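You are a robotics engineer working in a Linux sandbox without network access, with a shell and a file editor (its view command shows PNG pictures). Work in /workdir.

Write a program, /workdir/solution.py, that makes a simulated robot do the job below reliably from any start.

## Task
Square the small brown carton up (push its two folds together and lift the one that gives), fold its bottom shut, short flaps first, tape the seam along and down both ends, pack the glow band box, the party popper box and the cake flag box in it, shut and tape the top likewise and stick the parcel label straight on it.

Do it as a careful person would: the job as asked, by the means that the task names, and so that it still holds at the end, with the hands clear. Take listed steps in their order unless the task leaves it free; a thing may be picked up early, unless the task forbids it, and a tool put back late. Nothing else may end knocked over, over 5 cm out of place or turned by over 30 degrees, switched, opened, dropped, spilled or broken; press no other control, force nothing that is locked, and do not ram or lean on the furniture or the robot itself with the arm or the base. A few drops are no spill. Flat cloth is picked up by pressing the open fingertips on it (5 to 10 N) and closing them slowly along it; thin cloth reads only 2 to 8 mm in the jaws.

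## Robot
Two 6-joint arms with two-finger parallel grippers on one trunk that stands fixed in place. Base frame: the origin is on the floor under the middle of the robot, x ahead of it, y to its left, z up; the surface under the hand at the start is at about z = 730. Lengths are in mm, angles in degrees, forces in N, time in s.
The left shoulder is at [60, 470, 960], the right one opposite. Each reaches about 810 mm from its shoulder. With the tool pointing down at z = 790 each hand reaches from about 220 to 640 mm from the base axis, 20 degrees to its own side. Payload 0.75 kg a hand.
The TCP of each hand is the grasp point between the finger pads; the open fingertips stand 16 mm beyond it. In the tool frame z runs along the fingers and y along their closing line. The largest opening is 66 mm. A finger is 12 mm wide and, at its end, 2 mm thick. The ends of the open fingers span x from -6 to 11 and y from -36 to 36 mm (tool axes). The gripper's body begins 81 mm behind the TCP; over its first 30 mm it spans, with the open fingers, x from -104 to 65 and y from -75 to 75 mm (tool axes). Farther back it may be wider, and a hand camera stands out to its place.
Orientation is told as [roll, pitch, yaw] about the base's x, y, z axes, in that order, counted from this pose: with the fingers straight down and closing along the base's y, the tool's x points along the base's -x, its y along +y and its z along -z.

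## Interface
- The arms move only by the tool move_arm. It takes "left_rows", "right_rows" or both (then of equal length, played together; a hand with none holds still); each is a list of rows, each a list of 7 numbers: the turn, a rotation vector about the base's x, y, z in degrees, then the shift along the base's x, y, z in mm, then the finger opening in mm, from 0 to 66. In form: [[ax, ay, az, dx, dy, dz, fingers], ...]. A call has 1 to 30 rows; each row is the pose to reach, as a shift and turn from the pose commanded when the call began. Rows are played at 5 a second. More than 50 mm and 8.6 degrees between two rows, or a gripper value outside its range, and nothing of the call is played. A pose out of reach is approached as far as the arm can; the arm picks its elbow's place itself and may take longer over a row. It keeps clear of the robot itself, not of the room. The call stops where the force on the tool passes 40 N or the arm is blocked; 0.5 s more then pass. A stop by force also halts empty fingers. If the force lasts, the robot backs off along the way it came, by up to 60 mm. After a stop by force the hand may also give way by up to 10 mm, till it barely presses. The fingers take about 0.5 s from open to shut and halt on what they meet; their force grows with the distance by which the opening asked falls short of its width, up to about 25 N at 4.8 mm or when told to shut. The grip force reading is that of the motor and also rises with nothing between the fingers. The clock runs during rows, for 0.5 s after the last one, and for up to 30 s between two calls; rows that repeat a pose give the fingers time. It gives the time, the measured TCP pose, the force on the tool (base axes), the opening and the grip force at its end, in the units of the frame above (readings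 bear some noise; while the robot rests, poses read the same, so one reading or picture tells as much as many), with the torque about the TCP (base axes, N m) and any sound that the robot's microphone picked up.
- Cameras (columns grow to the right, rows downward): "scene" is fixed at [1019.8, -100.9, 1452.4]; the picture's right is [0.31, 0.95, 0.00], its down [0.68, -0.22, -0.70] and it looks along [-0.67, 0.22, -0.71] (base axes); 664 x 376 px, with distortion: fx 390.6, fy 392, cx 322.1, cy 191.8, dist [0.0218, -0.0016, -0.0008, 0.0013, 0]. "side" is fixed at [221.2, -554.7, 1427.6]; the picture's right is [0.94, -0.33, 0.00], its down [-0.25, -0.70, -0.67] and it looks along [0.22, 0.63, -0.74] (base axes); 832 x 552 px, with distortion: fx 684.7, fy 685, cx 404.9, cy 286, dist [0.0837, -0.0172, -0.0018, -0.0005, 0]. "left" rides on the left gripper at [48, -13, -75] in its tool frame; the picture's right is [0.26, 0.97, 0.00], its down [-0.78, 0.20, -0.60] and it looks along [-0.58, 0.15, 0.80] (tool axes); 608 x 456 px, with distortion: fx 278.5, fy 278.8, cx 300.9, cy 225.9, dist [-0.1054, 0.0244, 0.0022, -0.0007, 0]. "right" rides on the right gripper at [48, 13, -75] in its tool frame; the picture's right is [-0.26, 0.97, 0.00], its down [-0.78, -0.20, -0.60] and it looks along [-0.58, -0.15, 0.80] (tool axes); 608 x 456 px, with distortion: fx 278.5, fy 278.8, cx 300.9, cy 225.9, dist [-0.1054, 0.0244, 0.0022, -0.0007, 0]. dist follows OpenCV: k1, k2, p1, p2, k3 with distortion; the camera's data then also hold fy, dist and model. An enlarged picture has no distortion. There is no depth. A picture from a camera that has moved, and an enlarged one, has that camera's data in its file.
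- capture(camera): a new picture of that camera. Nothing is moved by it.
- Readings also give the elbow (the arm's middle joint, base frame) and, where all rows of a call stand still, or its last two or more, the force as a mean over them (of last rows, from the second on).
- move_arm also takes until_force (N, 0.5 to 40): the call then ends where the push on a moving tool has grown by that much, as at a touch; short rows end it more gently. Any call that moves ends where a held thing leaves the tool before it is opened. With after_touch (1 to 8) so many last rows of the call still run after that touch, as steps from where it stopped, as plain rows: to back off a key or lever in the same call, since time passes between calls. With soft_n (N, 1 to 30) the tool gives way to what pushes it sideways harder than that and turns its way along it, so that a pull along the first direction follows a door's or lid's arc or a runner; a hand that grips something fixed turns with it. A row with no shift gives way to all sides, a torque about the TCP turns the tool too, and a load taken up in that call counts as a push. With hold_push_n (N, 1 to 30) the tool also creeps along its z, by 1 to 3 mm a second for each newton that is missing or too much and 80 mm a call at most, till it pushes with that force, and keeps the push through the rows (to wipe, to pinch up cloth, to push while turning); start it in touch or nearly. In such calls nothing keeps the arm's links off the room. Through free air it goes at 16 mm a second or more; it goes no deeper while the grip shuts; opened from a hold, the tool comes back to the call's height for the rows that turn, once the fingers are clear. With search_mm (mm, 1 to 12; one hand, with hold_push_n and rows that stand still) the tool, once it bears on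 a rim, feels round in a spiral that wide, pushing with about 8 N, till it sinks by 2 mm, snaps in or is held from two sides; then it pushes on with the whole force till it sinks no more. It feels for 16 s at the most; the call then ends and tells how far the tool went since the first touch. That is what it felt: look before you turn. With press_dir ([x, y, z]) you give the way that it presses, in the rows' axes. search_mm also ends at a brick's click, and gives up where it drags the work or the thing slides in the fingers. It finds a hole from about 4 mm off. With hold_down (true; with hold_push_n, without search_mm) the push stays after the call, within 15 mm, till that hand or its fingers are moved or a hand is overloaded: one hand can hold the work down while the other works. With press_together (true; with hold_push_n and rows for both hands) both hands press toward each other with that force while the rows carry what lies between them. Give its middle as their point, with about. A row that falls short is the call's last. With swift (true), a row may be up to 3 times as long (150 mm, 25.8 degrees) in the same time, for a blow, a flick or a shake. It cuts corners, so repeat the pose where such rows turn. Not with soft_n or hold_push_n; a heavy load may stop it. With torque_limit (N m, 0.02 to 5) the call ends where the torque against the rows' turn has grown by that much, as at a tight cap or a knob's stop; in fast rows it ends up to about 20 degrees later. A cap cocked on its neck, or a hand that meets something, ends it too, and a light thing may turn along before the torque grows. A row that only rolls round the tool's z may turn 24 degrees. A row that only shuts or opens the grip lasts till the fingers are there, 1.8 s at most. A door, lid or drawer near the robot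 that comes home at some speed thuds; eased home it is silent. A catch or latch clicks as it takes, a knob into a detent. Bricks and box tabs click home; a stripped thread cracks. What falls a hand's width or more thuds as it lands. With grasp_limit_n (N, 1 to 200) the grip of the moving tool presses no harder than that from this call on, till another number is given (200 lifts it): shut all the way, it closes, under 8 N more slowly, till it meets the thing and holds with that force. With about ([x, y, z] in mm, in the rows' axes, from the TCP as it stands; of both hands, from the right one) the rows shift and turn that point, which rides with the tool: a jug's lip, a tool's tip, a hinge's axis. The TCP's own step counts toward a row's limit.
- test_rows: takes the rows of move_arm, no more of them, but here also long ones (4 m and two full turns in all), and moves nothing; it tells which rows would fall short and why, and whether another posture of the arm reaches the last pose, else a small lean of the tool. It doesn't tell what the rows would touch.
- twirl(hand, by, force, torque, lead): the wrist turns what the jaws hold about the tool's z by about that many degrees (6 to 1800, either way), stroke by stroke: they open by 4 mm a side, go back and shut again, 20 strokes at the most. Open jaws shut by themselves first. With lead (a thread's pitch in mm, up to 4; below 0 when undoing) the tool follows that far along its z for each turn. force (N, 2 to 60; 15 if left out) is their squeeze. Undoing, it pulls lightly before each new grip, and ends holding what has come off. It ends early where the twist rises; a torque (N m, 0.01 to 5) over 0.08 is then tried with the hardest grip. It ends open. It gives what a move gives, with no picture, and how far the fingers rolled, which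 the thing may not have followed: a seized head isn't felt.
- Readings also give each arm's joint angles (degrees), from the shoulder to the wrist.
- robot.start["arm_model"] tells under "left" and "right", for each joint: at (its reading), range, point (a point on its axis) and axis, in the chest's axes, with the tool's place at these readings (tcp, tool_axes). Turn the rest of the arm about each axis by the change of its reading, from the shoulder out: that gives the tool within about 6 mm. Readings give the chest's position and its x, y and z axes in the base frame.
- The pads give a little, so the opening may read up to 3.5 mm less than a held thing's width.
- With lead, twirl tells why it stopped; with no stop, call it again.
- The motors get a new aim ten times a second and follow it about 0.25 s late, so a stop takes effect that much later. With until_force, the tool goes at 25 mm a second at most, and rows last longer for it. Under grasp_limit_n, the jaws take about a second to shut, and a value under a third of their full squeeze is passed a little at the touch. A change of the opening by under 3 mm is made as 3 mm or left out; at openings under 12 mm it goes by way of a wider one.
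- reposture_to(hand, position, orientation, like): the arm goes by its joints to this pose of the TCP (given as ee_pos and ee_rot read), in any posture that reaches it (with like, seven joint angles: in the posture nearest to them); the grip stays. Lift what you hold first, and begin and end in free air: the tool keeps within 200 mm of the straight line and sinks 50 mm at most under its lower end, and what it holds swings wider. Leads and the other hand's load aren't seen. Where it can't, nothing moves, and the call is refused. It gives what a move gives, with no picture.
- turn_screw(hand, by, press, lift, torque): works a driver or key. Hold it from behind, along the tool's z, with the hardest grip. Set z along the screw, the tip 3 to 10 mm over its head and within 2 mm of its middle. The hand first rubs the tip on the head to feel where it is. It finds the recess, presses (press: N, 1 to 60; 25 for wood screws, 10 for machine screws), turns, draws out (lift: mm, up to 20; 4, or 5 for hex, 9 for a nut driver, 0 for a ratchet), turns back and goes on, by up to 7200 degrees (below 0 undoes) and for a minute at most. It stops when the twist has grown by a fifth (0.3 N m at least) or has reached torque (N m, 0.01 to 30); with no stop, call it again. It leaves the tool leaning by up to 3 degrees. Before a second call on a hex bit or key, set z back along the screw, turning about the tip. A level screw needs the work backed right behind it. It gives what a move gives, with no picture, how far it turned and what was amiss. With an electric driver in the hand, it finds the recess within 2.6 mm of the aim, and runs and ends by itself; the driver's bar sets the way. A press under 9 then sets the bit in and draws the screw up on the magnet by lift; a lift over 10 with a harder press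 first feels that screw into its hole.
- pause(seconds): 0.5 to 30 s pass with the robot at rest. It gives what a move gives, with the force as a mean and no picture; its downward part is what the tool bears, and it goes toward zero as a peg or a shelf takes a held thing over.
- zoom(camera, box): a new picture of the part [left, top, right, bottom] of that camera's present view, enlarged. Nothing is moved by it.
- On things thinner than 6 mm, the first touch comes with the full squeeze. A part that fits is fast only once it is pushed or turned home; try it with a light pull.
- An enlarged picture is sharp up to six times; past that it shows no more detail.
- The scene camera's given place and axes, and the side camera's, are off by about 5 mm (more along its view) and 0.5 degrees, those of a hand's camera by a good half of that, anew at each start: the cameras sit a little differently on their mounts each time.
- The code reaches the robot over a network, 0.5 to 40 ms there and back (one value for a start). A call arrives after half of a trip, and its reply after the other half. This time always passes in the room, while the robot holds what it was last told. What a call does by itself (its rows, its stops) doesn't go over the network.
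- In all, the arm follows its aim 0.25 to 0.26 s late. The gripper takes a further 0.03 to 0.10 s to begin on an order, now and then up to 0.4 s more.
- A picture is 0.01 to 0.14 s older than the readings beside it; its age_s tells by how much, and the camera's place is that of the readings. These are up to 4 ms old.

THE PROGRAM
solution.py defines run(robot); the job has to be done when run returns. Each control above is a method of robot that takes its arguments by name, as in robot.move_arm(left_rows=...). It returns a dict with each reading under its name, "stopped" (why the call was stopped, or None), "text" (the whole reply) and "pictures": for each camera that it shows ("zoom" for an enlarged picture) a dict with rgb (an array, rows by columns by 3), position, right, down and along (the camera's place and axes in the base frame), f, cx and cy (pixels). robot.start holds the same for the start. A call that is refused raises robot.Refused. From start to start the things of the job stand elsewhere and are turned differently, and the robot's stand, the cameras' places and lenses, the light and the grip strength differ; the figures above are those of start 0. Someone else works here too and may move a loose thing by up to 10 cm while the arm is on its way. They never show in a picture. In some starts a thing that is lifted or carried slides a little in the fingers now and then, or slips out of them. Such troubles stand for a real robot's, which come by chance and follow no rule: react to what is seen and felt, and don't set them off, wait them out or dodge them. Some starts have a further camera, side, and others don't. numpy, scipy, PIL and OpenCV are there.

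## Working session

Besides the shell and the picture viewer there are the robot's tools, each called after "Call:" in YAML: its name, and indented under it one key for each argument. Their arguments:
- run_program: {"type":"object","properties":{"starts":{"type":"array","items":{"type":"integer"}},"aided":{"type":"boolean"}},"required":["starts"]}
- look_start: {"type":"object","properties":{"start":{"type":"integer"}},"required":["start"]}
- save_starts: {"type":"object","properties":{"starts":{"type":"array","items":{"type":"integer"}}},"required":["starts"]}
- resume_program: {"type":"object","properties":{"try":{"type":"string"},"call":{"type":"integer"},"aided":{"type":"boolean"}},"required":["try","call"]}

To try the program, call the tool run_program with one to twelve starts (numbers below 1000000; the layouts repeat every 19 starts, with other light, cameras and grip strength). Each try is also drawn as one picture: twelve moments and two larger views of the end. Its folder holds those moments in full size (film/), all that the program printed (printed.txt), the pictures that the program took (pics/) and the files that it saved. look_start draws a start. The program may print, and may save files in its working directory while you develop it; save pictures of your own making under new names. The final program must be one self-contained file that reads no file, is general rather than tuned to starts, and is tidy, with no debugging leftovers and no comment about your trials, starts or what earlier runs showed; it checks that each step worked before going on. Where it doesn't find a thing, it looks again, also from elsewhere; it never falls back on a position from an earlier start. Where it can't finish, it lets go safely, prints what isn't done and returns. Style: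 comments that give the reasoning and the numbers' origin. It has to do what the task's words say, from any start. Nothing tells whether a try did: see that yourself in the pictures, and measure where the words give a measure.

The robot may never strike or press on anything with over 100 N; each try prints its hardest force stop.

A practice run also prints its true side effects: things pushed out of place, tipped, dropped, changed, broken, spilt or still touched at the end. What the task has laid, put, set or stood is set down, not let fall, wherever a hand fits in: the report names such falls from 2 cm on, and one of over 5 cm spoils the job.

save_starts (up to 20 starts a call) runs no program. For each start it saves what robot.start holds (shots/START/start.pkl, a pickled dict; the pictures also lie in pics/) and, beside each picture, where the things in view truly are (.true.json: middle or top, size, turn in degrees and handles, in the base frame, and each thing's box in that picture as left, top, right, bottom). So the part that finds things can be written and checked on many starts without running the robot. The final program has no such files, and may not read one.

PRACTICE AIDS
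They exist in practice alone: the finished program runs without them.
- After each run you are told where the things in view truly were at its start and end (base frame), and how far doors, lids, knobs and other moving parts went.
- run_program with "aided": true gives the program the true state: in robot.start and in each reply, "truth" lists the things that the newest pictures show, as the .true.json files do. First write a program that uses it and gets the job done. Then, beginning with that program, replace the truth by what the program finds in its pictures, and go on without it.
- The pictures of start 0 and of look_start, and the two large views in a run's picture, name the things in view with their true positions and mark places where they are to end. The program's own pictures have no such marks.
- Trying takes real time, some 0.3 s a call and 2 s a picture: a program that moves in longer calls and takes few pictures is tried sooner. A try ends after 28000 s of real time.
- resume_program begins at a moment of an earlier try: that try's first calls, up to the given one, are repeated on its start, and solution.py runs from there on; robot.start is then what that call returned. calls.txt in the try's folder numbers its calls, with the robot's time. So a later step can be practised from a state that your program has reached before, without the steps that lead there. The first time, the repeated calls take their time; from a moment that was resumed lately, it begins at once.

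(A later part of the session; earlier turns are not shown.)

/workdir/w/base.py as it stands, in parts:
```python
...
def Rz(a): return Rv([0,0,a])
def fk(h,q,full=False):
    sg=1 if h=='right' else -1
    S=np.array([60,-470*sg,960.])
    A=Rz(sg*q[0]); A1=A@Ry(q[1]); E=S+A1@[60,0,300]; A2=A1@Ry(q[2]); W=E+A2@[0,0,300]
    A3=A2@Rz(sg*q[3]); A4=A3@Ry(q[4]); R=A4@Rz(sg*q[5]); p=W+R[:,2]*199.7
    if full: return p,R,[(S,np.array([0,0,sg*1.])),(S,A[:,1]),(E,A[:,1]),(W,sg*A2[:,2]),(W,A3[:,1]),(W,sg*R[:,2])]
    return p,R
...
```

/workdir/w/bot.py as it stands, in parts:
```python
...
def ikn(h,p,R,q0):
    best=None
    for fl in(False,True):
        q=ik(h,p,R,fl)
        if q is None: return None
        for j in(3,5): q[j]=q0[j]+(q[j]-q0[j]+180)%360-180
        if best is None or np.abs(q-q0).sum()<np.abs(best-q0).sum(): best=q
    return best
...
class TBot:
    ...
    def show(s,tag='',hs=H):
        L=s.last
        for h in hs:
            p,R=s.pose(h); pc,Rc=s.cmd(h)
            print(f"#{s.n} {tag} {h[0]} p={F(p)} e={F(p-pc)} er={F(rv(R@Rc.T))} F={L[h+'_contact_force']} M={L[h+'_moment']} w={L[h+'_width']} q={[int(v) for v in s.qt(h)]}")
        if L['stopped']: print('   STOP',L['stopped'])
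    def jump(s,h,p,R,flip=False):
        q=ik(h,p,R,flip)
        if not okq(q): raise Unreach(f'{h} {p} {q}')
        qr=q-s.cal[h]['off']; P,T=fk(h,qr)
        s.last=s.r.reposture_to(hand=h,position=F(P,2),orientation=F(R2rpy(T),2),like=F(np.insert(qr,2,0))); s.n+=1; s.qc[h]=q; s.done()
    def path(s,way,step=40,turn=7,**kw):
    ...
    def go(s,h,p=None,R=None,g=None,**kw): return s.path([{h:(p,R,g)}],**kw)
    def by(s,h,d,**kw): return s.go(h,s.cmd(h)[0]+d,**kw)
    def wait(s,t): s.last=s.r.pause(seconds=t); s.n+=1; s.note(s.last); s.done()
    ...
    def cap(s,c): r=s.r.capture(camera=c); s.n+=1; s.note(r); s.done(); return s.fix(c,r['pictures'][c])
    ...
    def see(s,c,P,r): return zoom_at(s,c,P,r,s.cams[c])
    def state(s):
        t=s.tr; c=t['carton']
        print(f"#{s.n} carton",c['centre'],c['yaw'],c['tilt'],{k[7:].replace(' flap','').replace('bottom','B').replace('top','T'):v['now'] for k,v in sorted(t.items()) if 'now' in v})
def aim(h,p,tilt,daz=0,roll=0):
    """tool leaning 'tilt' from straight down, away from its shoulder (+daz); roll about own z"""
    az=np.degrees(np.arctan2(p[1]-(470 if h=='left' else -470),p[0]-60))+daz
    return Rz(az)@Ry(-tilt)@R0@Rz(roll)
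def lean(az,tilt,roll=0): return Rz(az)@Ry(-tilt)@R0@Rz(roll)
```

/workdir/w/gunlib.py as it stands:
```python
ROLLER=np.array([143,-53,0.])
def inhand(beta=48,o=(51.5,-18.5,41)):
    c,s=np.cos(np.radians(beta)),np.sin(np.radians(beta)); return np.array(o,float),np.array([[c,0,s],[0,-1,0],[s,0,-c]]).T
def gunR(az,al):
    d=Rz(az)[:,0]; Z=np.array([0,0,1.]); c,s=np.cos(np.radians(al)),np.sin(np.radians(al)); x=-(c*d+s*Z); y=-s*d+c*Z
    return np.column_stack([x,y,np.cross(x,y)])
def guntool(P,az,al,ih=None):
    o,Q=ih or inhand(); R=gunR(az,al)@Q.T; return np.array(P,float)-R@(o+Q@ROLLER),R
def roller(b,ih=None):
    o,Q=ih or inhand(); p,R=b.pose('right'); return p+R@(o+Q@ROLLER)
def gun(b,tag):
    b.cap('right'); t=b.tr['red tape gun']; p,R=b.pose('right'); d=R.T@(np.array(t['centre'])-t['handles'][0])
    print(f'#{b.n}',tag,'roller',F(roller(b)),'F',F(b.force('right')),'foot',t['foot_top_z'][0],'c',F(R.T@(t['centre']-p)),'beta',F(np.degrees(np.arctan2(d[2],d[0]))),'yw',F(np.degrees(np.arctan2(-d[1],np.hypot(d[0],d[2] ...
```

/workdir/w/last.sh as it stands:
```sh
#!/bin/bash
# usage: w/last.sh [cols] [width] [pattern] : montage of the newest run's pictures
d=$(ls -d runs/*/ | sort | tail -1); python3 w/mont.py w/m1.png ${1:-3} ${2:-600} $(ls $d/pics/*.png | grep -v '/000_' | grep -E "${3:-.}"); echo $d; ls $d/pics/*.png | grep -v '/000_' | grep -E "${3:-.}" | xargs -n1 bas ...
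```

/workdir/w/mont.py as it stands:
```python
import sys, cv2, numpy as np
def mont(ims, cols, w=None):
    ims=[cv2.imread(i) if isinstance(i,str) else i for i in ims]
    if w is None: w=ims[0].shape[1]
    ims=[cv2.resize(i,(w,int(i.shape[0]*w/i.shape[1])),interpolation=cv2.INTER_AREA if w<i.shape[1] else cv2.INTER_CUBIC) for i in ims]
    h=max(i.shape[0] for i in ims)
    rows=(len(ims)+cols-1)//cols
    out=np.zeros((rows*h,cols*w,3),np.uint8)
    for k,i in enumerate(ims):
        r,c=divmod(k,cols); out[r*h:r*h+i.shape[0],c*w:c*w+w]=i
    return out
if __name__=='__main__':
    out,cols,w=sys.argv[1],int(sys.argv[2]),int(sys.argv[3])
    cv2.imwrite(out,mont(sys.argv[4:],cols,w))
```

View /workdir/w/m1.png

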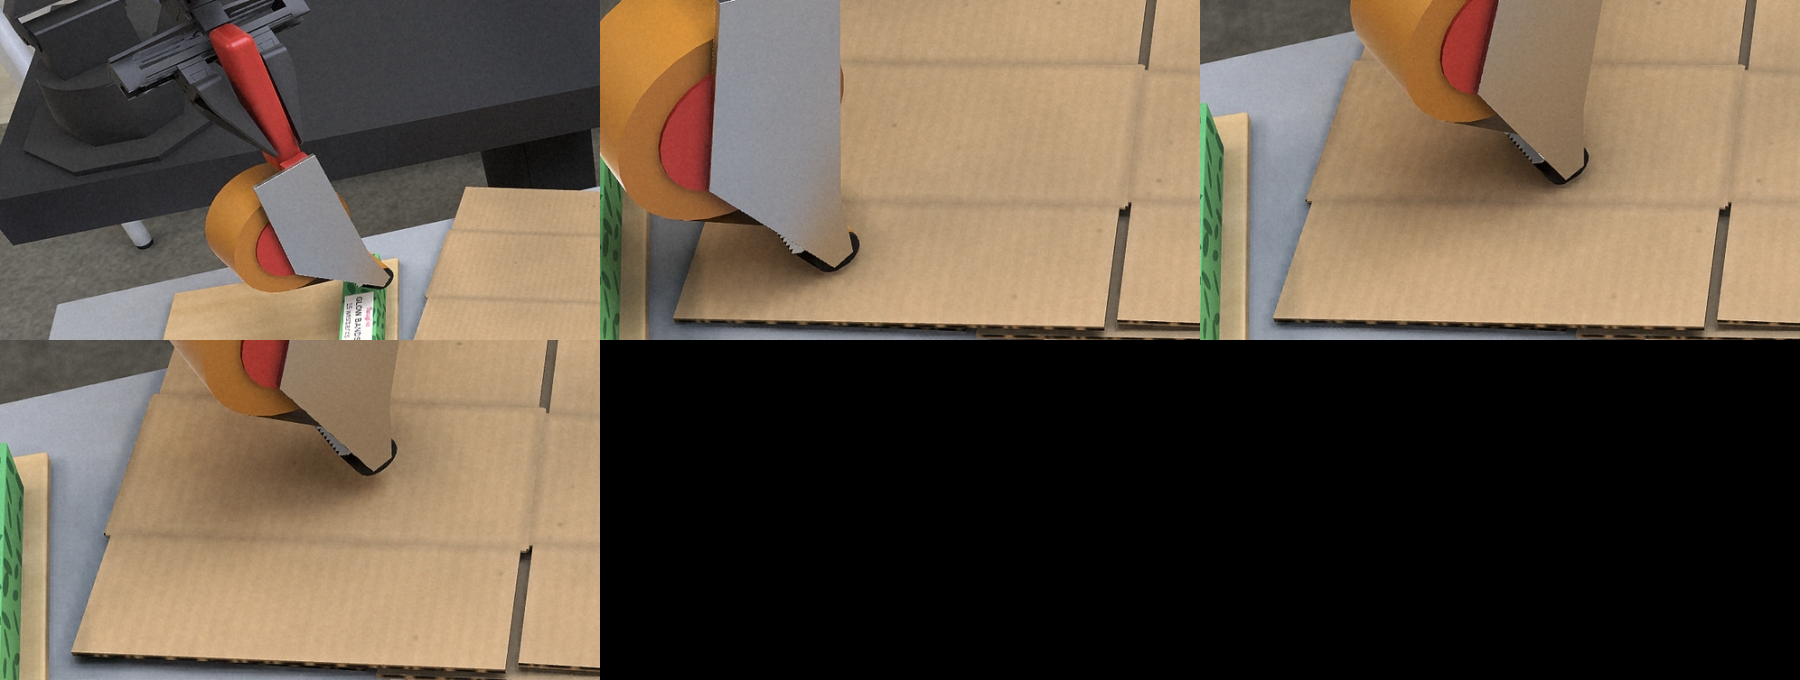

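```bash
cd /workdir; cat > w/e5.py <<'E'
def run(robot):
    b=TBot(robot,resume=('007_start0',25)); h='right'; az=100; d=Rz(az)[:,0]; ih=inhand(47.5,(53,-13,39))
    P=np.array([380,-140,755.])
    b.go(h,*guntool(P+[0,0,60],az,45,ih)); b.go(h,*guntool(P+[0,0,10],az,45,ih)); gun(b,'above')
    for z in (0,-6,-12,-18): b.go(h,*guntool(P+[0,0,z],az,45,ih)); gun(b,f'z{z}'); print(b.tr['red tape gun'])
    b.see('scene',P+[0,20,20],100);b.see('side',P+[0,20,20],100)
    for s in (20,50,100):
        b.go(h,*guntool(P+[0,0,-18]+s*d,az,45,ih),step=8); gun(b,f's{s}')
    b.see('scene',P+[0,40,30],150)
    b.go(h,*guntool(P+[0,0,40]+100*d,az,45,ih),step=8); gun(b,f'up'); b.see('scene',P+[0,40,30],150); b.state()
E
cat w/base.py w/bot.py w/gunlib.py w/e5.py > solution.py
```

```text
(no output)
```

Call:
resume_program:
  try: "007_start0"
  call: 25
  aided: true

```text
start 0: the program crashed; ended at 34 s after 17 calls; force stops 0; side effects: ship gun is still touched; picture: runs/009_start0/film.png
truly, at the start (base frame, mm): small brown carton middle [415.0, 80.0, 732.0], turned -111.0 degrees; glow band box middle [407.0, -246.0, 757.0], turned -5.0 degrees; small brown carton inside top [373.0, 96.0, 808.0], turned -111.0 degrees; party popper box middle [438.0, 362.0, 760.0], turned -93.0 degrees; cake flag box middle [353.0, 366.0, 755.0], turned -93.0 degrees; parcel label middle [553.0, 355.0, 814.0], turned -93.0 degrees; small brown carton back wall middle [361.0, -60.0, 741.0], turned to 178.0 degrees (shut 90.0, open 0.0); small brown carton right wall middle [348.0, -93.0, 734.0], turned to 2.0 degrees (shut 90.0, open 0.0); small brown carton back bottom flap middle [278.0, -28.0, 741.0], turned to 0.0 degrees (shut 90.0, open 0.0);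 small brown carton back top flap middle [444.0, -92.0, 741.0], turned to 0.0 degrees (shut 90.0, open 0.0); small brown carton right bottom flap middle [269.0, -62.0, 734.0], turned to -0.0 degrees (shut 90.0, open 0.0); small brown carton right top flap middle [427.0, -124.0, 734.0], turned to -0.0 degrees (shut 90.0, open 0.0); order board middle [478.0, 360.0, 734.0], turned -93.0 degrees; label feeder middle [579.0, 354.0, 776.0], turned -93.0 degrees; yellow birthday t-shirt middle [400.0, 619.0, 758.0], its own corners (two of the hem, then the upper outer ends) [[337.0, 637.0, 732.0], [366.0, 550.0, 732.0], [396.0, 523.0, 731.0], [356.0, 701.0, 731.0]], the middle of its top edge [500.0, 598.0, 732.0], 20% lying open; small brown carton front bottom flap middle [332.0, 112.0, 732.0], turned to 0.0 degrees (shut 90.0, open 0.0)
truly, at the end (base frame, mm): small brown carton middle [415.0, 80.0, 736.0], turned -111.0 degrees; glow band box middle [407.0, -246.0, 757.0], turned -5.0 degrees; small brown carton inside top [372.0, 93.0, 812.0], turned -111.0 degrees; party popper box middle [438.0, 362.0, 760.0], turned -93.0 degrees; cake flag box middle [353.0, 366.0, 755.0], turned -93.0 degrees; parcel label middle [553.0, 355.0, 814.0], turned -93.0 degrees; red tape gun middle [361.0, -34.0, 878.0], turned -80.0 degrees; small brown carton back wall middle [361.0, -61.0, 739.0], turned to 178.0 degrees (shut 90.0, open 0.0); small brown carton front bottom flap middle [332.0, 112.0, 736.0], turned to 0.0 degrees (shut 90.0, open 0.0); small brown carton left wall middle [427.0, 112.0, 743.0], turned to 2.0 degrees (shut 90.0, open 0.0); small brown carton back bottom flap middle [278.0, -28.0, 739.0], turned to 0.0 degrees (shut 90.0, open 0.0); small brown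 carton left bottom flap middle [348.0, 143.0, 743.0], turned to 0.0 degrees (shut 90.0, open 0.0); small brown carton right wall middle [348.0, -93.0, 732.0], turned to 2.0 degrees (shut 90.0, open 0.0); small brown carton right bottom flap middle [269.0, -62.0, 732.0], turned to -0.0 degrees (shut 90.0, open 0.0); small brown carton front top flap middle [498.0, 47.0, 736.0], turned to 0.0 degrees (shut 90.0, open 0.0); small brown carton back top flap middle [444.0, -93.0, 739.0], turned to 0.4 degrees (shut 90.0, open 0.0)
truly, parts that move: small brown carton back wall turns from 90 (shut) to 0 (open) degrees: 178 at the start, 178 to 178 on the way, 178 at the end; small brown carton right wall turns from 90 (shut) to 0 (open) degrees: 2 at the start, 2 to 2 on the way, 2 at the end; small brown carton back bottom flap turns from 90 (shut) to 0 (open) degrees: 0 at the start, 0 to 0 on the way, 0 at the end; small brown carton back top flap turns from 90 (shut) to 0 (open) degrees: 0 at the start, 0 to 0.4 on the way, 0.4 at the end; small brown carton right bottom flap turns from 90 (shut) to 0 (open) degrees: -0 at the start, -0 to -0 on the way, -0 at the end; small brown carton right top flap turns from 90 (shut) to 0 (open) degrees: -0 at the start, -0 to -0 on the way, 0 at the end; small brown carton front bottom flap turns from 90 (shut) to 0 (open) degrees: 0 at the start, 0 to 0 on the way, 0 at the end; small brown carton left wall turns from 90 (shut) to 0 (open) degrees: 2 at the start, 2 to 2 on the way, 2 at the end
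#28 above roller [379.0, -145.5, 759.1] F [0.2, 3.5, -0.8] foot 743.0 c [52.2, -13.4, 37.1] beta 48.0 yw 10.4 21.8 []
#30 z0 roller [379.3, -145.7, 749.7] F [0.4, 3.9, 0.7] foot 734.0 c [51.9, -13.8, 36.6] beta 48.0 yw 10.8 21.8 []
{'name': 'red tape gun', 'centre': [365.0, -78.0, 887.0], 'size': [307.0, 125.0, 58.0], 'yaw': -81.0, 'tilt': 89, 'foot_top_z': [734.0, 1040.0], 'handles': [[352.0, -1.0, 940.0]]}
#32 z-6 roller [380.6, -147.8, 749.5] F [0.2, 1.0, 2.9] foot 734.0 c [52.1, -13.8, 36.8] beta 47.7 yw 10.6 21.8 []
{'name': 'red tape gun', 'centre': [366.0, -79.0, 886.0], 'size': [307.0, 125.0, 58.0], 'yaw': -81.0, 'tilt': 89, 'foot_top_z': [734.0, 1038.0], 'handles': [[353.0, -1.0, 939.0]]}
#34 z-12 roller [383.2, -148.4, 747.5] F [0.4, 5.4, 6.1] foot 733.0 c [52.2, -14.3, 36.3] beta 47.6 yw 11.5 21.8 []
{'name': 'red tape gun', 'centre': [367.0, -79.0, 884.0], 'size': [307.0, 125.0, 58.0], 'yaw': -80.0, 'tilt': 89, 'foot_top_z': [733.0, 1035.0], 'handles': [[353.0, 0.0, 935.0]]}
#36 z-18 roller [384.8, -150.4, 744.4] F [1.4, 5.0, 6.2] foot 733.0 c [51.5, -15.5, 35.5] beta 47.8 yw 12.5 22.0 []
{'name': 'red tape gun', 'centre': [368.0, -80.0, 882.0], 'size': [307.0, 125.0, 58.0], 'yaw': -80.0, 'tilt': 88, 'foot_top_z': [733.0, 1031.0], 'handles': [[353.0, 0.0, 931.0]]}
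#40 s20 roller [382.1, -135.7, 739.0] F [-4.6, -19.4, 2.4] foot 733.0 c [50.8, -17.4, 34.5] beta 47.2 yw 15.2 22.5 []
#42 s50 roller [376.4, -104.9, 737.9] F [-5.3, -21.8, 2.2] foot 734.0 c [50.8, -18.9, 34.3] beta 47.7 yw 16.6 23.0 []
Traceback (most recent call last):
  File "solution.py", line 213, in run
    b.go(h,*guntool(P+[0,0,-18]+s*d,az,45,ih),step=8); gun(b,f's{s}')
    ~~~~^^^^^^^^^^^^^^^^^^^^^^^^^^^^^^^^^^^^^^^^^^^^^
  File "solution.py", line 172, in go
    def go(s,h,p=None,R=None,g=None,**kw): return s.path([{h:(p,R,g)}],**kw)
                                                  ~~~~~~^^^^^^^^^^^^^^^^^^^^
  File "solution.py", line 154, in path
    if qq is None or not okq(qq-s.cal[h]['off']): raise Unreach(f'{h} {F(P)} {qq}')
                                                  ^^^^^^^^^^^^^^^^^^^^^^^^^^^^^^^^^
<run_path>.Unreach: right [362.0, 35.2, 912.1] None
```

```bash
cd /workdir; w/last.sh 3 600 zoom
```

```text
runs/009_start0/
031_zoom.png 044_zoom.png 045_zoom.png 
```

View /workdir/w/m1.png

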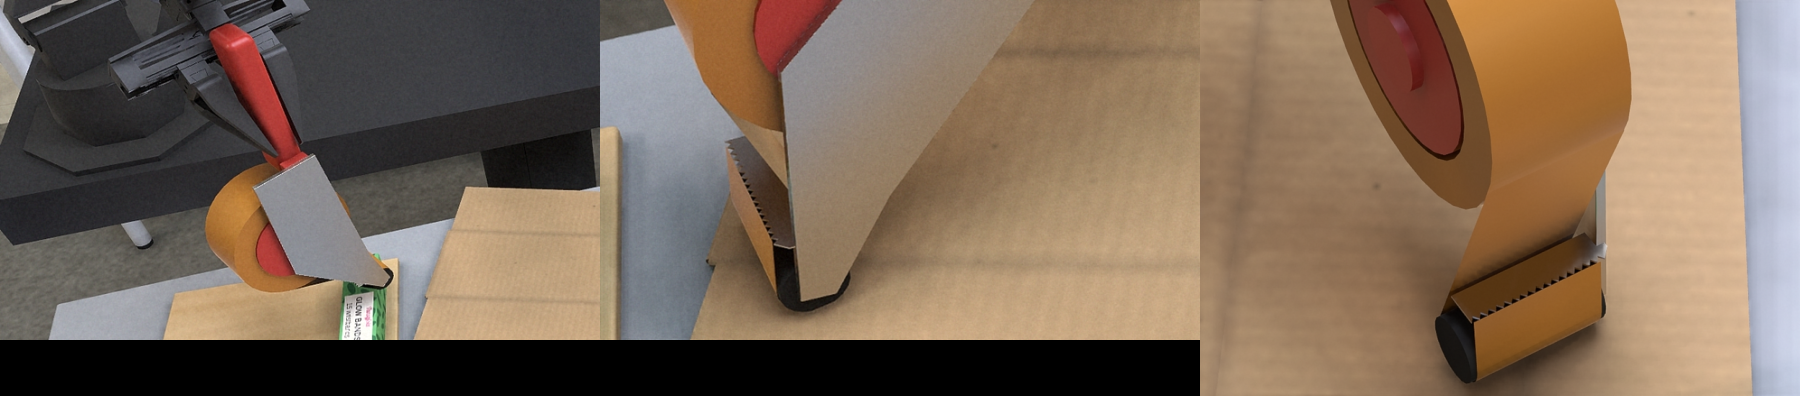

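```bash
cd /workdir; python3 -c "
import cv2; a=cv2.imread('runs/009_start0/film.png'); cv2.imwrite('w/m1.png',a[600:])"; ls runs/009_start0/film
```

```text
00_26s.png
01_26s.png
02_26s.png
03_31s.png
04_31s.png
05_31s.png
06_31s.png
07_31s.png
08_31s.png
09_34s.png
10_34s.png
11_34s.png
```

View /workdir/w/m1.png

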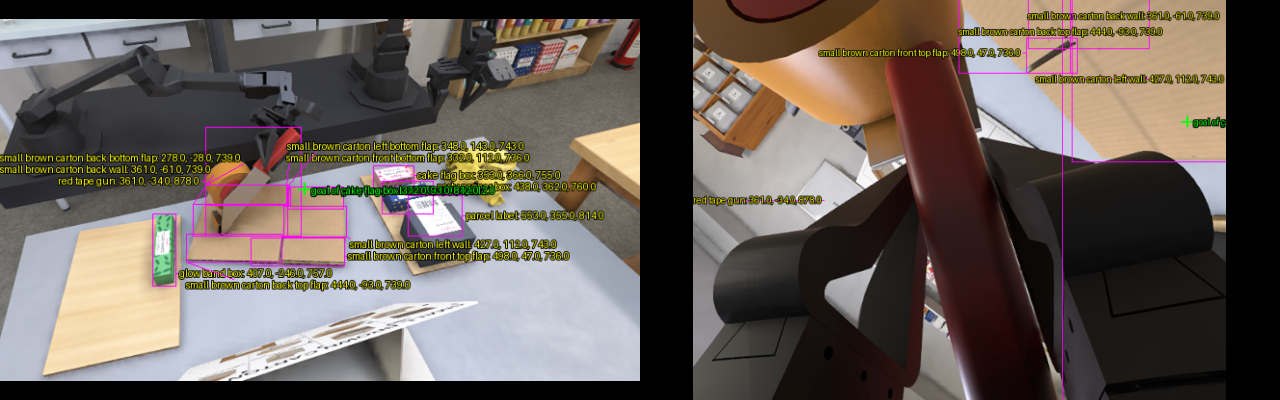

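```bash
cd /workdir
cat > w/e6.py <<'E'
TIP=np.array([0,0,16.])
def tip(P,R): return np.array(P,float)-R@TIP,R
def st(b,tag=''):
    b.cap('scene'); b.state(); b.show(tag)
def run(robot):
    b=TBot(robot); C=np.array([415,80,730.]); az=69; u=Rz(az)[:,0]; Z=np.array([0,0,1.])
    Rr=lean(az,20); Rl=lean(az+180,35)
    def both(l,r,**k): return b.path([{'left':(*tip(l,Rl),50),'right':(*tip(r,Rr),50)}],**k)
    L=C+110*u; F0=C-260*u
    b.jump('left',*tip(L+20*u+150*Z,Rl)); b.jump('right',*tip(F0-20*u+150*Z,Rr))
    both(L+20*u+40*Z,F0-17*u+40*Z); both(L+20*u+7*Z,F0-17*u+5*Z); st(b,'down')
    both(L+5*u+7*Z,F0-5*u+5*Z); st(b,'near')
    both(L+0*u+7*Z,F0+3*u+5*Z); st(b,'push')
    for a in (5,10,20,35,50,65,80,90):
        P=C-110*u+(140 if a>12 else 146)*(-np.cos(np.radians(a))*u+np.sin(np.radians(a))*Z)+5*Z
        Rr=lean(az,20+min(a,60)*.6)
        both(L+7*Z,P,step=10); st(b,f'a{a}')
    b.by('right',-40*u,step=10); st(b,'back'); b.by('right',-40*u,step=10); b.wait(5); st(b,'back')
E
cat w/base.py w/bot.py w/e6.py > solution.py
```

```text
(no output)
```

Call:
run_program:
  starts: [0]
  aided: true

```text
start 0: the program ran to its end; ended at 26 s after 30 calls; force stops 1, the hardest at 40 N; side effects: ship carton left is still touched; picture: runs/010_start0/film.png
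truly, at the start (base frame, mm): small brown carton middle [415.0, 80.0, 732.0], turned -111.0 degrees; glow band box middle [407.0, -246.0, 757.0], turned -5.0 degrees; small brown carton inside top [373.0, 96.0, 808.0], turned -111.0 degrees; party popper box middle [438.0, 362.0, 760.0], turned -93.0 degrees; cake flag box middle [353.0, 366.0, 755.0], turned -93.0 degrees; parcel label middle [553.0, 355.0, 814.0], turned -93.0 degrees; small brown carton back wall middle [361.0, -60.0, 741.0], turned to 178.0 degrees (shut 90.0, open 0.0); small brown carton right wall middle [348.0, -93.0, 734.0], turned to 2.0 degrees (shut 90.0, open 0.0); small brown carton back bottom flap middle [278.0, -28.0, 741.0], turned to 0.0 degrees (shut 90.0, open 0.0); small brown carton back top flap middle [444.0, -92.0, 741.0], turned to 0.0 degrees (shut 90.0, open 0.0); small brown carton right bottom flap middle [269.0, -62.0, 734.0], turned to -0.0 degrees (shut 90.0, open 0.0); small brown carton right top flap middle [427.0, -124.0, 734.0], turned to -0.0 degrees (shut 90.0, open 0.0); order board middle [478.0, 360.0, 734.0], turned -93.0 degrees; label feeder middle [579.0, 354.0, 776.0], turned -93.0 degrees; yellow birthday t-shirt middle [400.0, 619.0, 758.0], its own corners (two of the hem, then the upper outer ends) [[337.0, 637.0, 732.0], [366.0, 550.0, 732.0], [396.0, 523.0, 731.0], [356.0, 701.0, 731.0]], the middle of its top edge [500.0, 598.0, 732.0], 20% lying open; small brown carton front bottom flap middle [332.0, 112.0, 732.0], turned to 0.0 degrees (shut 90.0, open 0.0)
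truly, at the end (base frame, mm): small brown carton middle [416.0, 83.0, 732.0], turned -111.0 degrees; glow band box middle [407.0, -246.0, 757.0], turned -5.0 degrees; small brown carton inside top [374.0, 99.0, 808.0], turned -111.0 degrees; party popper box middle [438.0, 362.0, 760.0], turned -93.0 degrees; cake flag box middle [353.0, 366.0, 755.0], turned -93.0 degrees; parcel label middle [553.0, 355.0, 814.0], turned -93.0 degrees; small brown carton left wall middle [428.0, 115.0, 738.0], turned to 2.0 degrees (shut 90.0, open 0.0); small brown carton left bottom flap middle [349.0, 146.0, 738.0], turned to 0.0 degrees (shut 90.0, open 0.0); small brown carton left top flap middle [507.0, 85.0, 738.0], turned to 0.0 degrees (shut 90.0, open 0.0); small brown carton right wall middle [349.0, -90.0, 734.0], turned to 2.0 degrees (shut 90.0, open 0.0); small brown carton back wall middle [362.0, -57.0, 741.0], turned to 178.0 degrees (shut 90.0, open 0.0); small brown carton front bottom flap middle [333.0, 114.0, 732.0], turned to 0.0 degrees (shut 90.0, open 0.0); small brown carton front top flap middle [498.0, 51.0, 732.0], turned to 0.0 degrees (shut 90.0, open 0.0); small brown carton right bottom flap middle [270.0, -60.0, 734.0], turned to -0.0 degrees (shut 90.0, open 0.0); small brown carton right top flap middle [429.0, -121.0, 734.0], turned to -0.0 degrees (shut 90.0, open 0.0); small brown carton back bottom flap middle [279.0, -26.0, 741.0], turned to 0.0 degrees (shut 90.0, open 0.0)
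truly, parts that move: small brown carton back wall turns from 90 (shut) to 0 (open) degrees: 178 at the start, 178 to 178 on the way, 178 at the end; small brown carton right wall turns from 90 (shut) to 0 (open) degrees: 2 at the start, 2 to 2 on the way, 2 at the end; small brown carton back bottom flap turns from 90 (shut) to 0 (open) degrees: 0 at the start, 0 to 0 on the way, 0 at the end; small brown carton back top flap turns from 90 (shut) to 0 (open) degrees: 0 at the start, 0 to 0 on the way, 0 at the end; small brown carton right bottom flap turns from 90 (shut) to 0 (open) degrees: -0 at the start, -0 to -0 on the way, -0 at the end; small brown carton right top flap turns from 90 (shut) to 0 (open) degrees: -0 at the start, -0 to -0 on the way, -0 at the end; small brown carton front bottom flap turns from 90 (shut) to 0 (open) degrees: 0 at the start, 0 to 0 on the way, 0 at the end; small brown carton left wall turns from 90 (shut) to 0 (open) degrees: 2 at the start, 2 to 2 on the way, 2 at the end
 'left wall': 2.0, 'right B': -0.0, 'right T': -0.0, 'right wall': 2.0}
#21 a65 l p=[458.6, 193.6, 750.5] e=[0.8, 2.4, 0.4] er=[0.2, 0.0, 0.2] F=[-2.2, 0.7, -0.1] M=[0.06, 0.0, -0.06] w=49.5 q=[21, 46, 88, 44, 54, -119]
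#21 a65 r p=[348.9, -91.8, 870.1] e=[-0.8, -1.5, -0.7] er=[-0.5, 0.1, -0.4] F=[-7.3, -5.4, 2.4] M=[-0.22, 0.02, -0.18] w=49.5 q=[44, 17, 127, 130, 26, -148]
#23 carton [415.0, 83.0, 732.0] -111.0 0 {'back B': 0.0, 'back T': 0.0, 'back wall': 178.0, 'front B': 0.0, 'front T': 0.0, 'left B': 0.0, 'left T': 0.0, 'left wall': 2.0, 'right B': -0.0, 'right T': -0.0, 'right wall': 2.0}
#23 a80 l p=[458.5, 193.5, 750.5] e=[0.7, 2.3, 0.4] er=[0.2, 0.0, 0.2] F=[-1.7, 1.2, 1.0] M=[0.02, 0.02, -0.06] w=49.5 q=[21, 45, 88, 44, 54, -119]
#23 a80 r p=[362.0, -58.8, 881.6] e=[-0.1, -1.0, -0.3] er=[-0.0, -0.2, -0.4] F=[-6.4, -7.6, 2.3] M=[0.24, -0.02, 0.05] w=49.5 q=[46, 19, 119, 126, 22, -141]
#25 carton [415.0, 83.0, 732.0] -111.0 0 {'back B': 0.0, 'back T': 0.0, 'back wall': 178.0, 'front B': 0.0, 'front T': 0.0, 'left B': 0.0, 'left T': 0.0, 'left wall': 2.0, 'right B': -0.0, 'right T': -0.0, 'right wall': 2.0}
#25 a90 l p=[458.6, 193.4, 750.6] e=[0.8, 2.2, 0.5] er=[0.2, 0.0, 0.2] F=[-1.5, 1.6, 0.5] M=[0.04, 0.01, -0.06] w=49.5 q=[21, 45, 88, 44, 54, -119]
#25 a90 r p=[370.8, -36.3, 883.6] e=[-0.1, -1.3, -0.4] er=[-0.1, -0.2, -0.5] F=[-6.0, -6.9, 2.8] M=[0.25, 0.04, 0.08] w=49.5 q=[48, 22, 114, 123, 19, -136]
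#27 carton [415.0, 83.0, 732.0] -111.0 0 {'back B': 0.0, 'back T': 0.0, 'back wall': 178.0, 'front B': 0.0, 'front T': 0.0, 'left B': 0.0, 'left T': 0.0, 'left wall': 2.0, 'right B': -0.0, 'right T': -0.0, 'right wall': 2.0}
#27 back l p=[458.6, 193.3, 750.6] e=[0.9, 2.1, 0.5] er=[0.1, -0.0, 0.3] F=[-0.9, 1.2, 1.1] M=[0.04, -0.01, -0.04] w=49.5 q=[21, 45, 88, 44, 54, -119]
#27 back r p=[357.8, -70.7, 871.7] e=[1.3, 1.7, -12.2] er=[-1.1, 0.6, -0.3] F=[6.3, 6.8, -5.4] M=[-0.28, -0.01, -0.12] w=49.5 q=[45, 19, 121, 126, 23, -142]
#30 carton [416.0, 83.0, 732.0] -111.0 0 {'back B': 0.0, 'back T': 0.0, 'back wall': 178.0, 'front B': 0.0, 'front T': 0.0, 'left B': 0.0, 'left T': 0.0, 'left wall': 2.0, 'right B': -0.0, 'right T': -0.0, 'right wall': 2.0}
#30 back l p=[458.8, 193.0, 750.7] e=[1.0, 1.8, 0.6] er=[0.1, -0.0, 0.2] F=[-0.7, 0.8, -0.1] M=[0.02, 0.04, -0.04] w=49.5 q=[21, 46, 88, 44, 54, -119]
#30 back r p=[342.8, -109.4, 874.6] e=[0.6, 0.4, -9.4] er=[-0.9, 0.7, -0.3] F=[4.9, 5.4, -4.2] M=[-0.23, 0.0, -0.07] w=49.5 q=[42, 14, 130, 127, 26, -145]
```

```bash
cd /workdir; w/last.sh 4 450 scene; grep carton $(ls -d runs/*/|tail -1)printed.txt | cut -c1-200
```

```text
runs/010_start0/
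006_scene.png 008_scene.png 010_scene.png 012_scene.png 014_scene.png 016_scene.png 018_scene.png 020_scene.png 022_scene.png 024_scene.png 026_scene.png 028_scene.png 032_scene.png #5 carton [415.0, 80.0, 732.0] -111.0 0 {'back B': 0.0, 'back T': 0.0, 'back wall': 178.0, 'front B': 0.0, 'left B': 0.0, 'left T': 0.0, 'left wall': 2.0, 'right B': -0.0, 'right T': -0.0, 'right wall
#7 carton [415.0, 80.0, 732.0] -111.0 0 {'back B': 0.0, 'back T': 0.0, 'back wall': 178.0, 'front B': 0.0, 'left B': 0.0, 'left T': 0.0, 'left wall': 2.0, 'right B': -0.0, 'right T': -0.0, 'right wall
#9 carton [415.0, 80.0, 732.0] -111.0 0 {'back B': 0.0, 'back T': 0.0, 'back wall': 178.0, 'front B': 0.0, 'left B': 0.0, 'left T': 0.0, 'left wall': 2.0, 'right B': -0.0, 'right T': -0.0, 'right wall
#11 carton [416.0, 84.0, 732.0] -111.0 0 {'back B': 0.0, 'back T': 0.0, 'back wall': 178.0, 'front B': 0.0, 'left B': 0.0, 'left T': 0.0, 'left wall': 2.0, 'right B': -0.0, 'right T': -0.0, 'right wal
#13 carton [415.0, 83.0, 732.0] -111.0 0 {'back B': 0.0, 'back T': 0.0, 'back wall': 178.0, 'front B': 0.0, 'left B': 0.0, 'left T': 0.0, 'left wall': 2.0, 'right B': -0.0, 'right T': -0.0, 'right wal
#15 carton [415.0, 83.0, 732.0] -111.0 0 {'back B': 0.0, 'back T': 0.0, 'back wall': 178.0, 'front B': 0.0, 'left B': 0.0, 'left T': 0.0, 'left wall': 2.0, 'right B': -0.0, 'right T': -0.0, 'right wal
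#17 carton [415.0, 83.0, 732.0] -111.0 0 {'back B': 0.0, 'back T': 0.0, 'back wall': 178.0, 'front B': 0.0, 'left B': 0.0, 'left T': 0.0, 'left wall': 2.0, 'right B': -0.0, 'right T': -0.0, 'right wal
#19 carton [415.0, 83.0, 732.0] -111.0 0 {'back B': 0.0, 'back T': 0.0, 'back wall': 178.0, 'front B': 0.0, 'left B': 0.0, 'left T': 0.0, 'left wall': 2.0, 'right B': -0.0, 'right T': -0.0, 'right wal
#21 carton [415.0, 83.0, 732.0] -111.0 0 {'back B': 0.0, 'back T': 0.0, 'back wall': 178.0, 'front B': 0.0, 'front T': 0.0, 'left B': 0.0, 'left T': 0.0, 'left wall': 2.0, 'right B': -0.0, 'right T': 
#23 carton [415.0, 83.0, 732.0] -111.0 0 {'back B': 0.0, 'back T': 0.0, 'back wall': 178.0, 'front B': 0.0, 'front T': 0.0, 'left B': 0.0, 'left T': 0.0, 'left wall': 2.0, 'right B': -0.0, 'right T': 
#25 carton [415.0, 83.0, 732.0] -111.0 0 {'back B': 0.0, 'back T': 0.0, 'back wall': 178.0, 'front B': 0.0, 'front T': 0.0, 'left B': 0.0, 'left T': 0.0, 'left wall': 2.0, 'right B': -0.0, 'right T': 
#27 carton [415.0, 83.0, 732.0] -111.0 0 {'back B': 0.0, 'back T': 0.0, 'back wall': 178.0, 'front B': 0.0, 'front T': 0.0, 'left B': 0.0, 'left T': 0.0, 'left wall': 2.0, 'right B': -0.0, 'right T': 
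#30 carton [416.0, 83.0, 732.0] -111.0 0 {'back B': 0.0, 'back T': 0.0, 'back wall': 178.0, 'front B': 0.0, 'front T': 0.0, 'left B': 0.0, 'left T': 0.0, 'left wall': 2.0, 'right B': -0.0, 'right T': 
```

View /workdir/w/m1.png

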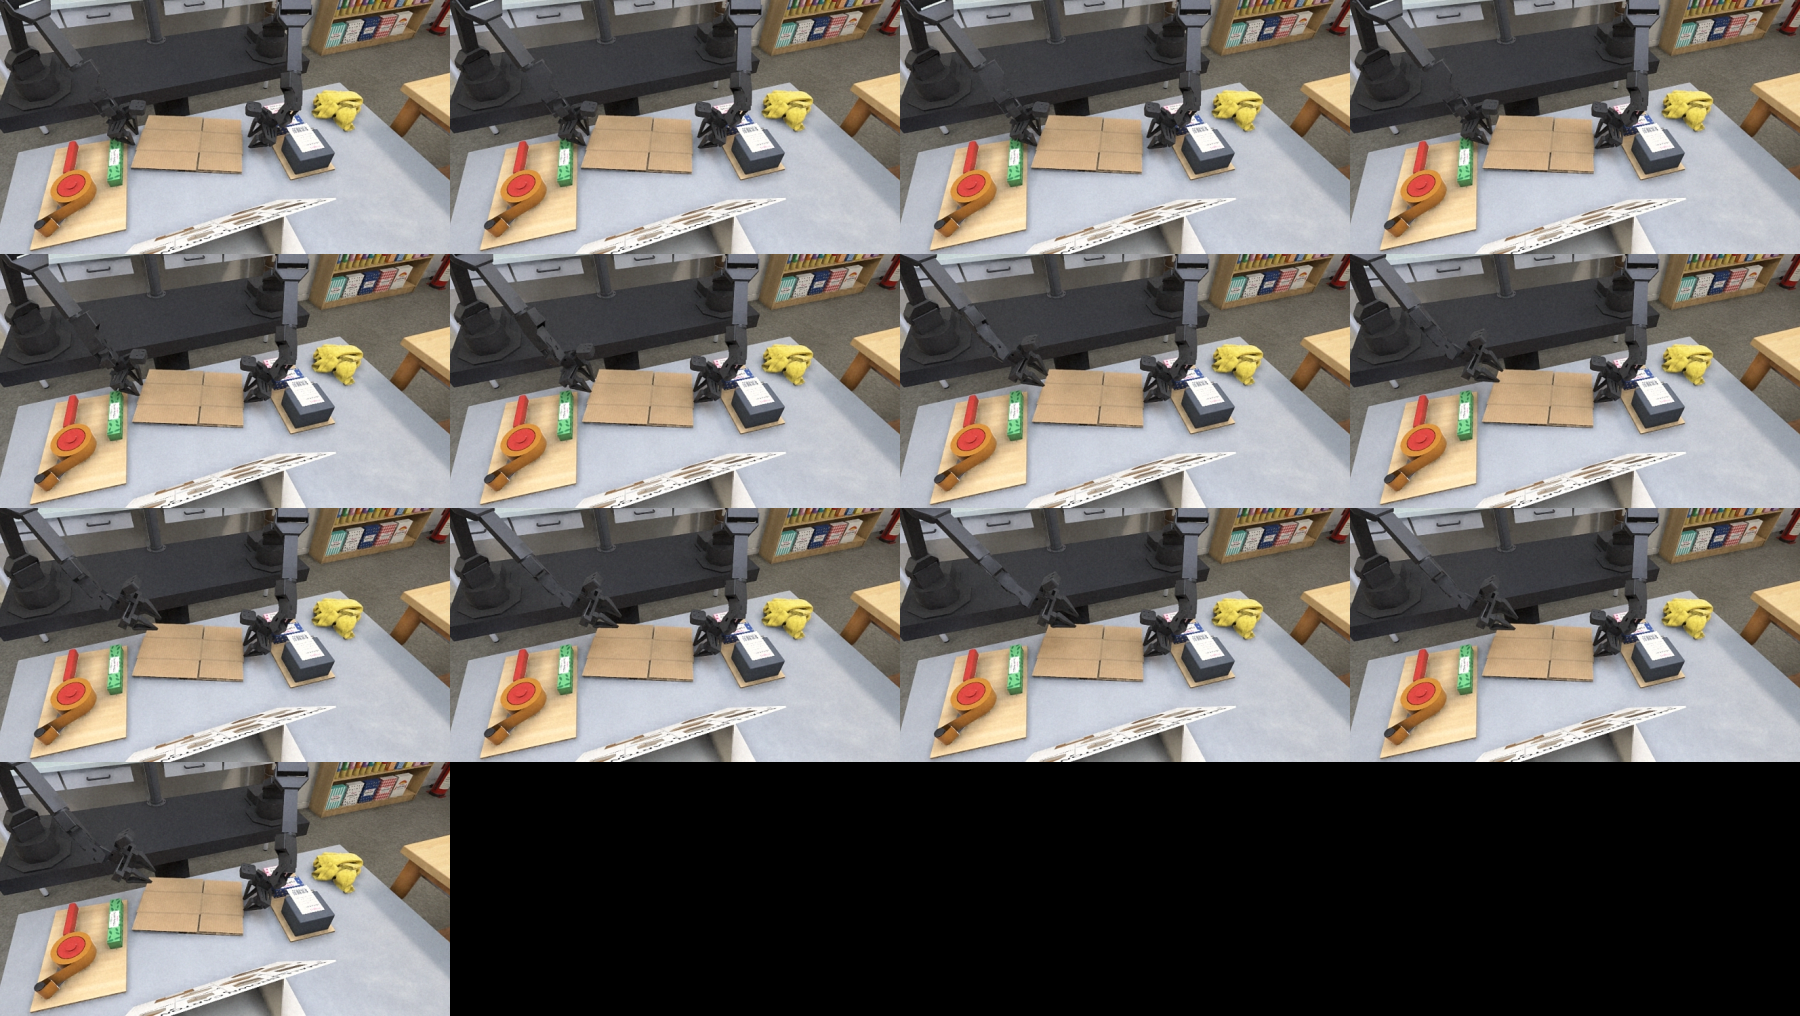

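```bash
cd /workdir; grep -v carton runs/010_start0/printed.txt | cut -c1-110 | head -14
```

```text
#5 down l p=[461.1, 211.3, 749.7] e=[-3.8, 1.3, -0.5] er=[0.4, 0.7, -0.2] F=[-11.9, 6.7, 10.7] M=[0.06, -0.1, 
#5 down r p=[314.2, -181.7, 750.8] e=[0.4, 2.0, 0.8] er=[0.1, -0.1, 0.9] F=[-2.9, -0.9, 6.5] M=[-0.24, 0.1, 0.
#7 near l p=[462.8, 209.5, 749.4] e=[3.3, 13.5, -0.7] er=[0.3, 0.6, 0.8] F=[-3.5, 13.2, 14.0] M=[0.09, -0.17, 
#7 near r p=[317.4, -178.5, 749.6] e=[-0.7, -5.9, -0.4] er=[-0.3, 0.6, -1.1] F=[-12.0, -16.1, 19.3] M=[-0.41, 
STOPPED stopped in row 1 (right hand): the force on the tool passed its limit at 40 N (the readings are from a
#9 push l p=[462.7, 206.7, 749.4] e=[0.0, 0.0, 0.0] er=[0.0, 0.0, 0.0] F=[-2.1, 0.7, 2.1] M=[-0.06, -0.3, 0.15
#9 push r p=[320.9, -172.7, 749.6] e=[0.0, 0.0, 0.0] er=[0.0, 0.0, 0.0] F=[0.6, -0.2, 5.2] M=[-0.24, -0.21, -0
   STOP stopped in row 1 (right hand): the force on the tool passed its limit at 40 N (the readings are from a
#11 a5 l p=[458.2, 196.1, 749.7] e=[0.5, 4.9, -0.4] er=[0.4, 0.1, 0.2] F=[-2.8, 3.0, 1.3] M=[-0.01, 0.09, -0.0
#11 a5 r p=[319.5, -168.0, 754.7] e=[-1.7, -3.7, -7.8] er=[-1.0, 0.7, -0.2] F=[6.6, 4.7, -5.0] M=[-0.07, 0.22,
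#13 a10 l p=[458.0, 194.8, 749.8] e=[0.3, 3.6, -0.3] er=[0.4, 0.0, 0.3] F=[-3.9, 3.4, 1.8] M=[0.04, 0.1, -0.12
#13 a10 r p=[318.8, -163.1, 768.5] e=[-2.7, 0.4, -6.2] er=[-0.6, 0.5, 0.5] F=[6.6, 5.2, -6.1] M=[0.03, 0.23, 0
#15 a20 l p=[458.3, 194.1, 750.2] e=[0.5, 2.9, 0.1] er=[0.2, 0.1, 0.3] F=[-2.4, 2.0, 0.5] M=[0.04, 0.01, -0.03
#15 a20 r p=[325.9, -153.6, 790.2] e=[0.5, -0.2, -6.3] er=[-0.9, 0.0, -0.1] F=[6.2, 6.9, -5.1] M=[-0.08, -0.1,
```

```bash
cd /workdir
cat >> w/bot.py <<'E'
_log=open('log.txt','w') if os.getcwd().startswith('/workdir/runs') else sys.stdout
def print(*a):
    _log.write(' '.join(str(x) for x in a)+'\n'); _log.flush()
E
cat > w/e7.py <<'E'
def run(robot):
    z=dict(off=np.zeros(6)); b=TBot(robot,cal={'left':z,'right':z}); rng=np.random.default_rng(2)
    for h,sg in(('right',-1),('left',1)): b.jump(h,[380,sg*300,1000],aim(h,[380,sg*300,1000],10))
    k=0
    while k<60:
        w={}
        for h,sg in(('right',-1),('left',1)):
            if k%2==0:
                p=np.array([rng.uniform(300,480),sg*rng.uniform(130,380),rng.uniform(880,1050)]); w[h]=(p,aim(h,p,rng.uniform(0,45),rng.uniform(-25,25),rng.uniform(-90,90)),None)
            else:
                q=b.qc[h]+rng.uniform(-2,2,6); w[h]=(*fk(h,q),None)
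            q=ikn(h,*w[h][:2],b.qc[h])
            if q is None or q[4]<15 or q[2]<25: break
        else:
            try: b.path([w],step=25); k+=1
            except Unreach: pass
E
cat w/base.py w/bot.py w/e7.py > solution.py
```

```text
(no output)
```

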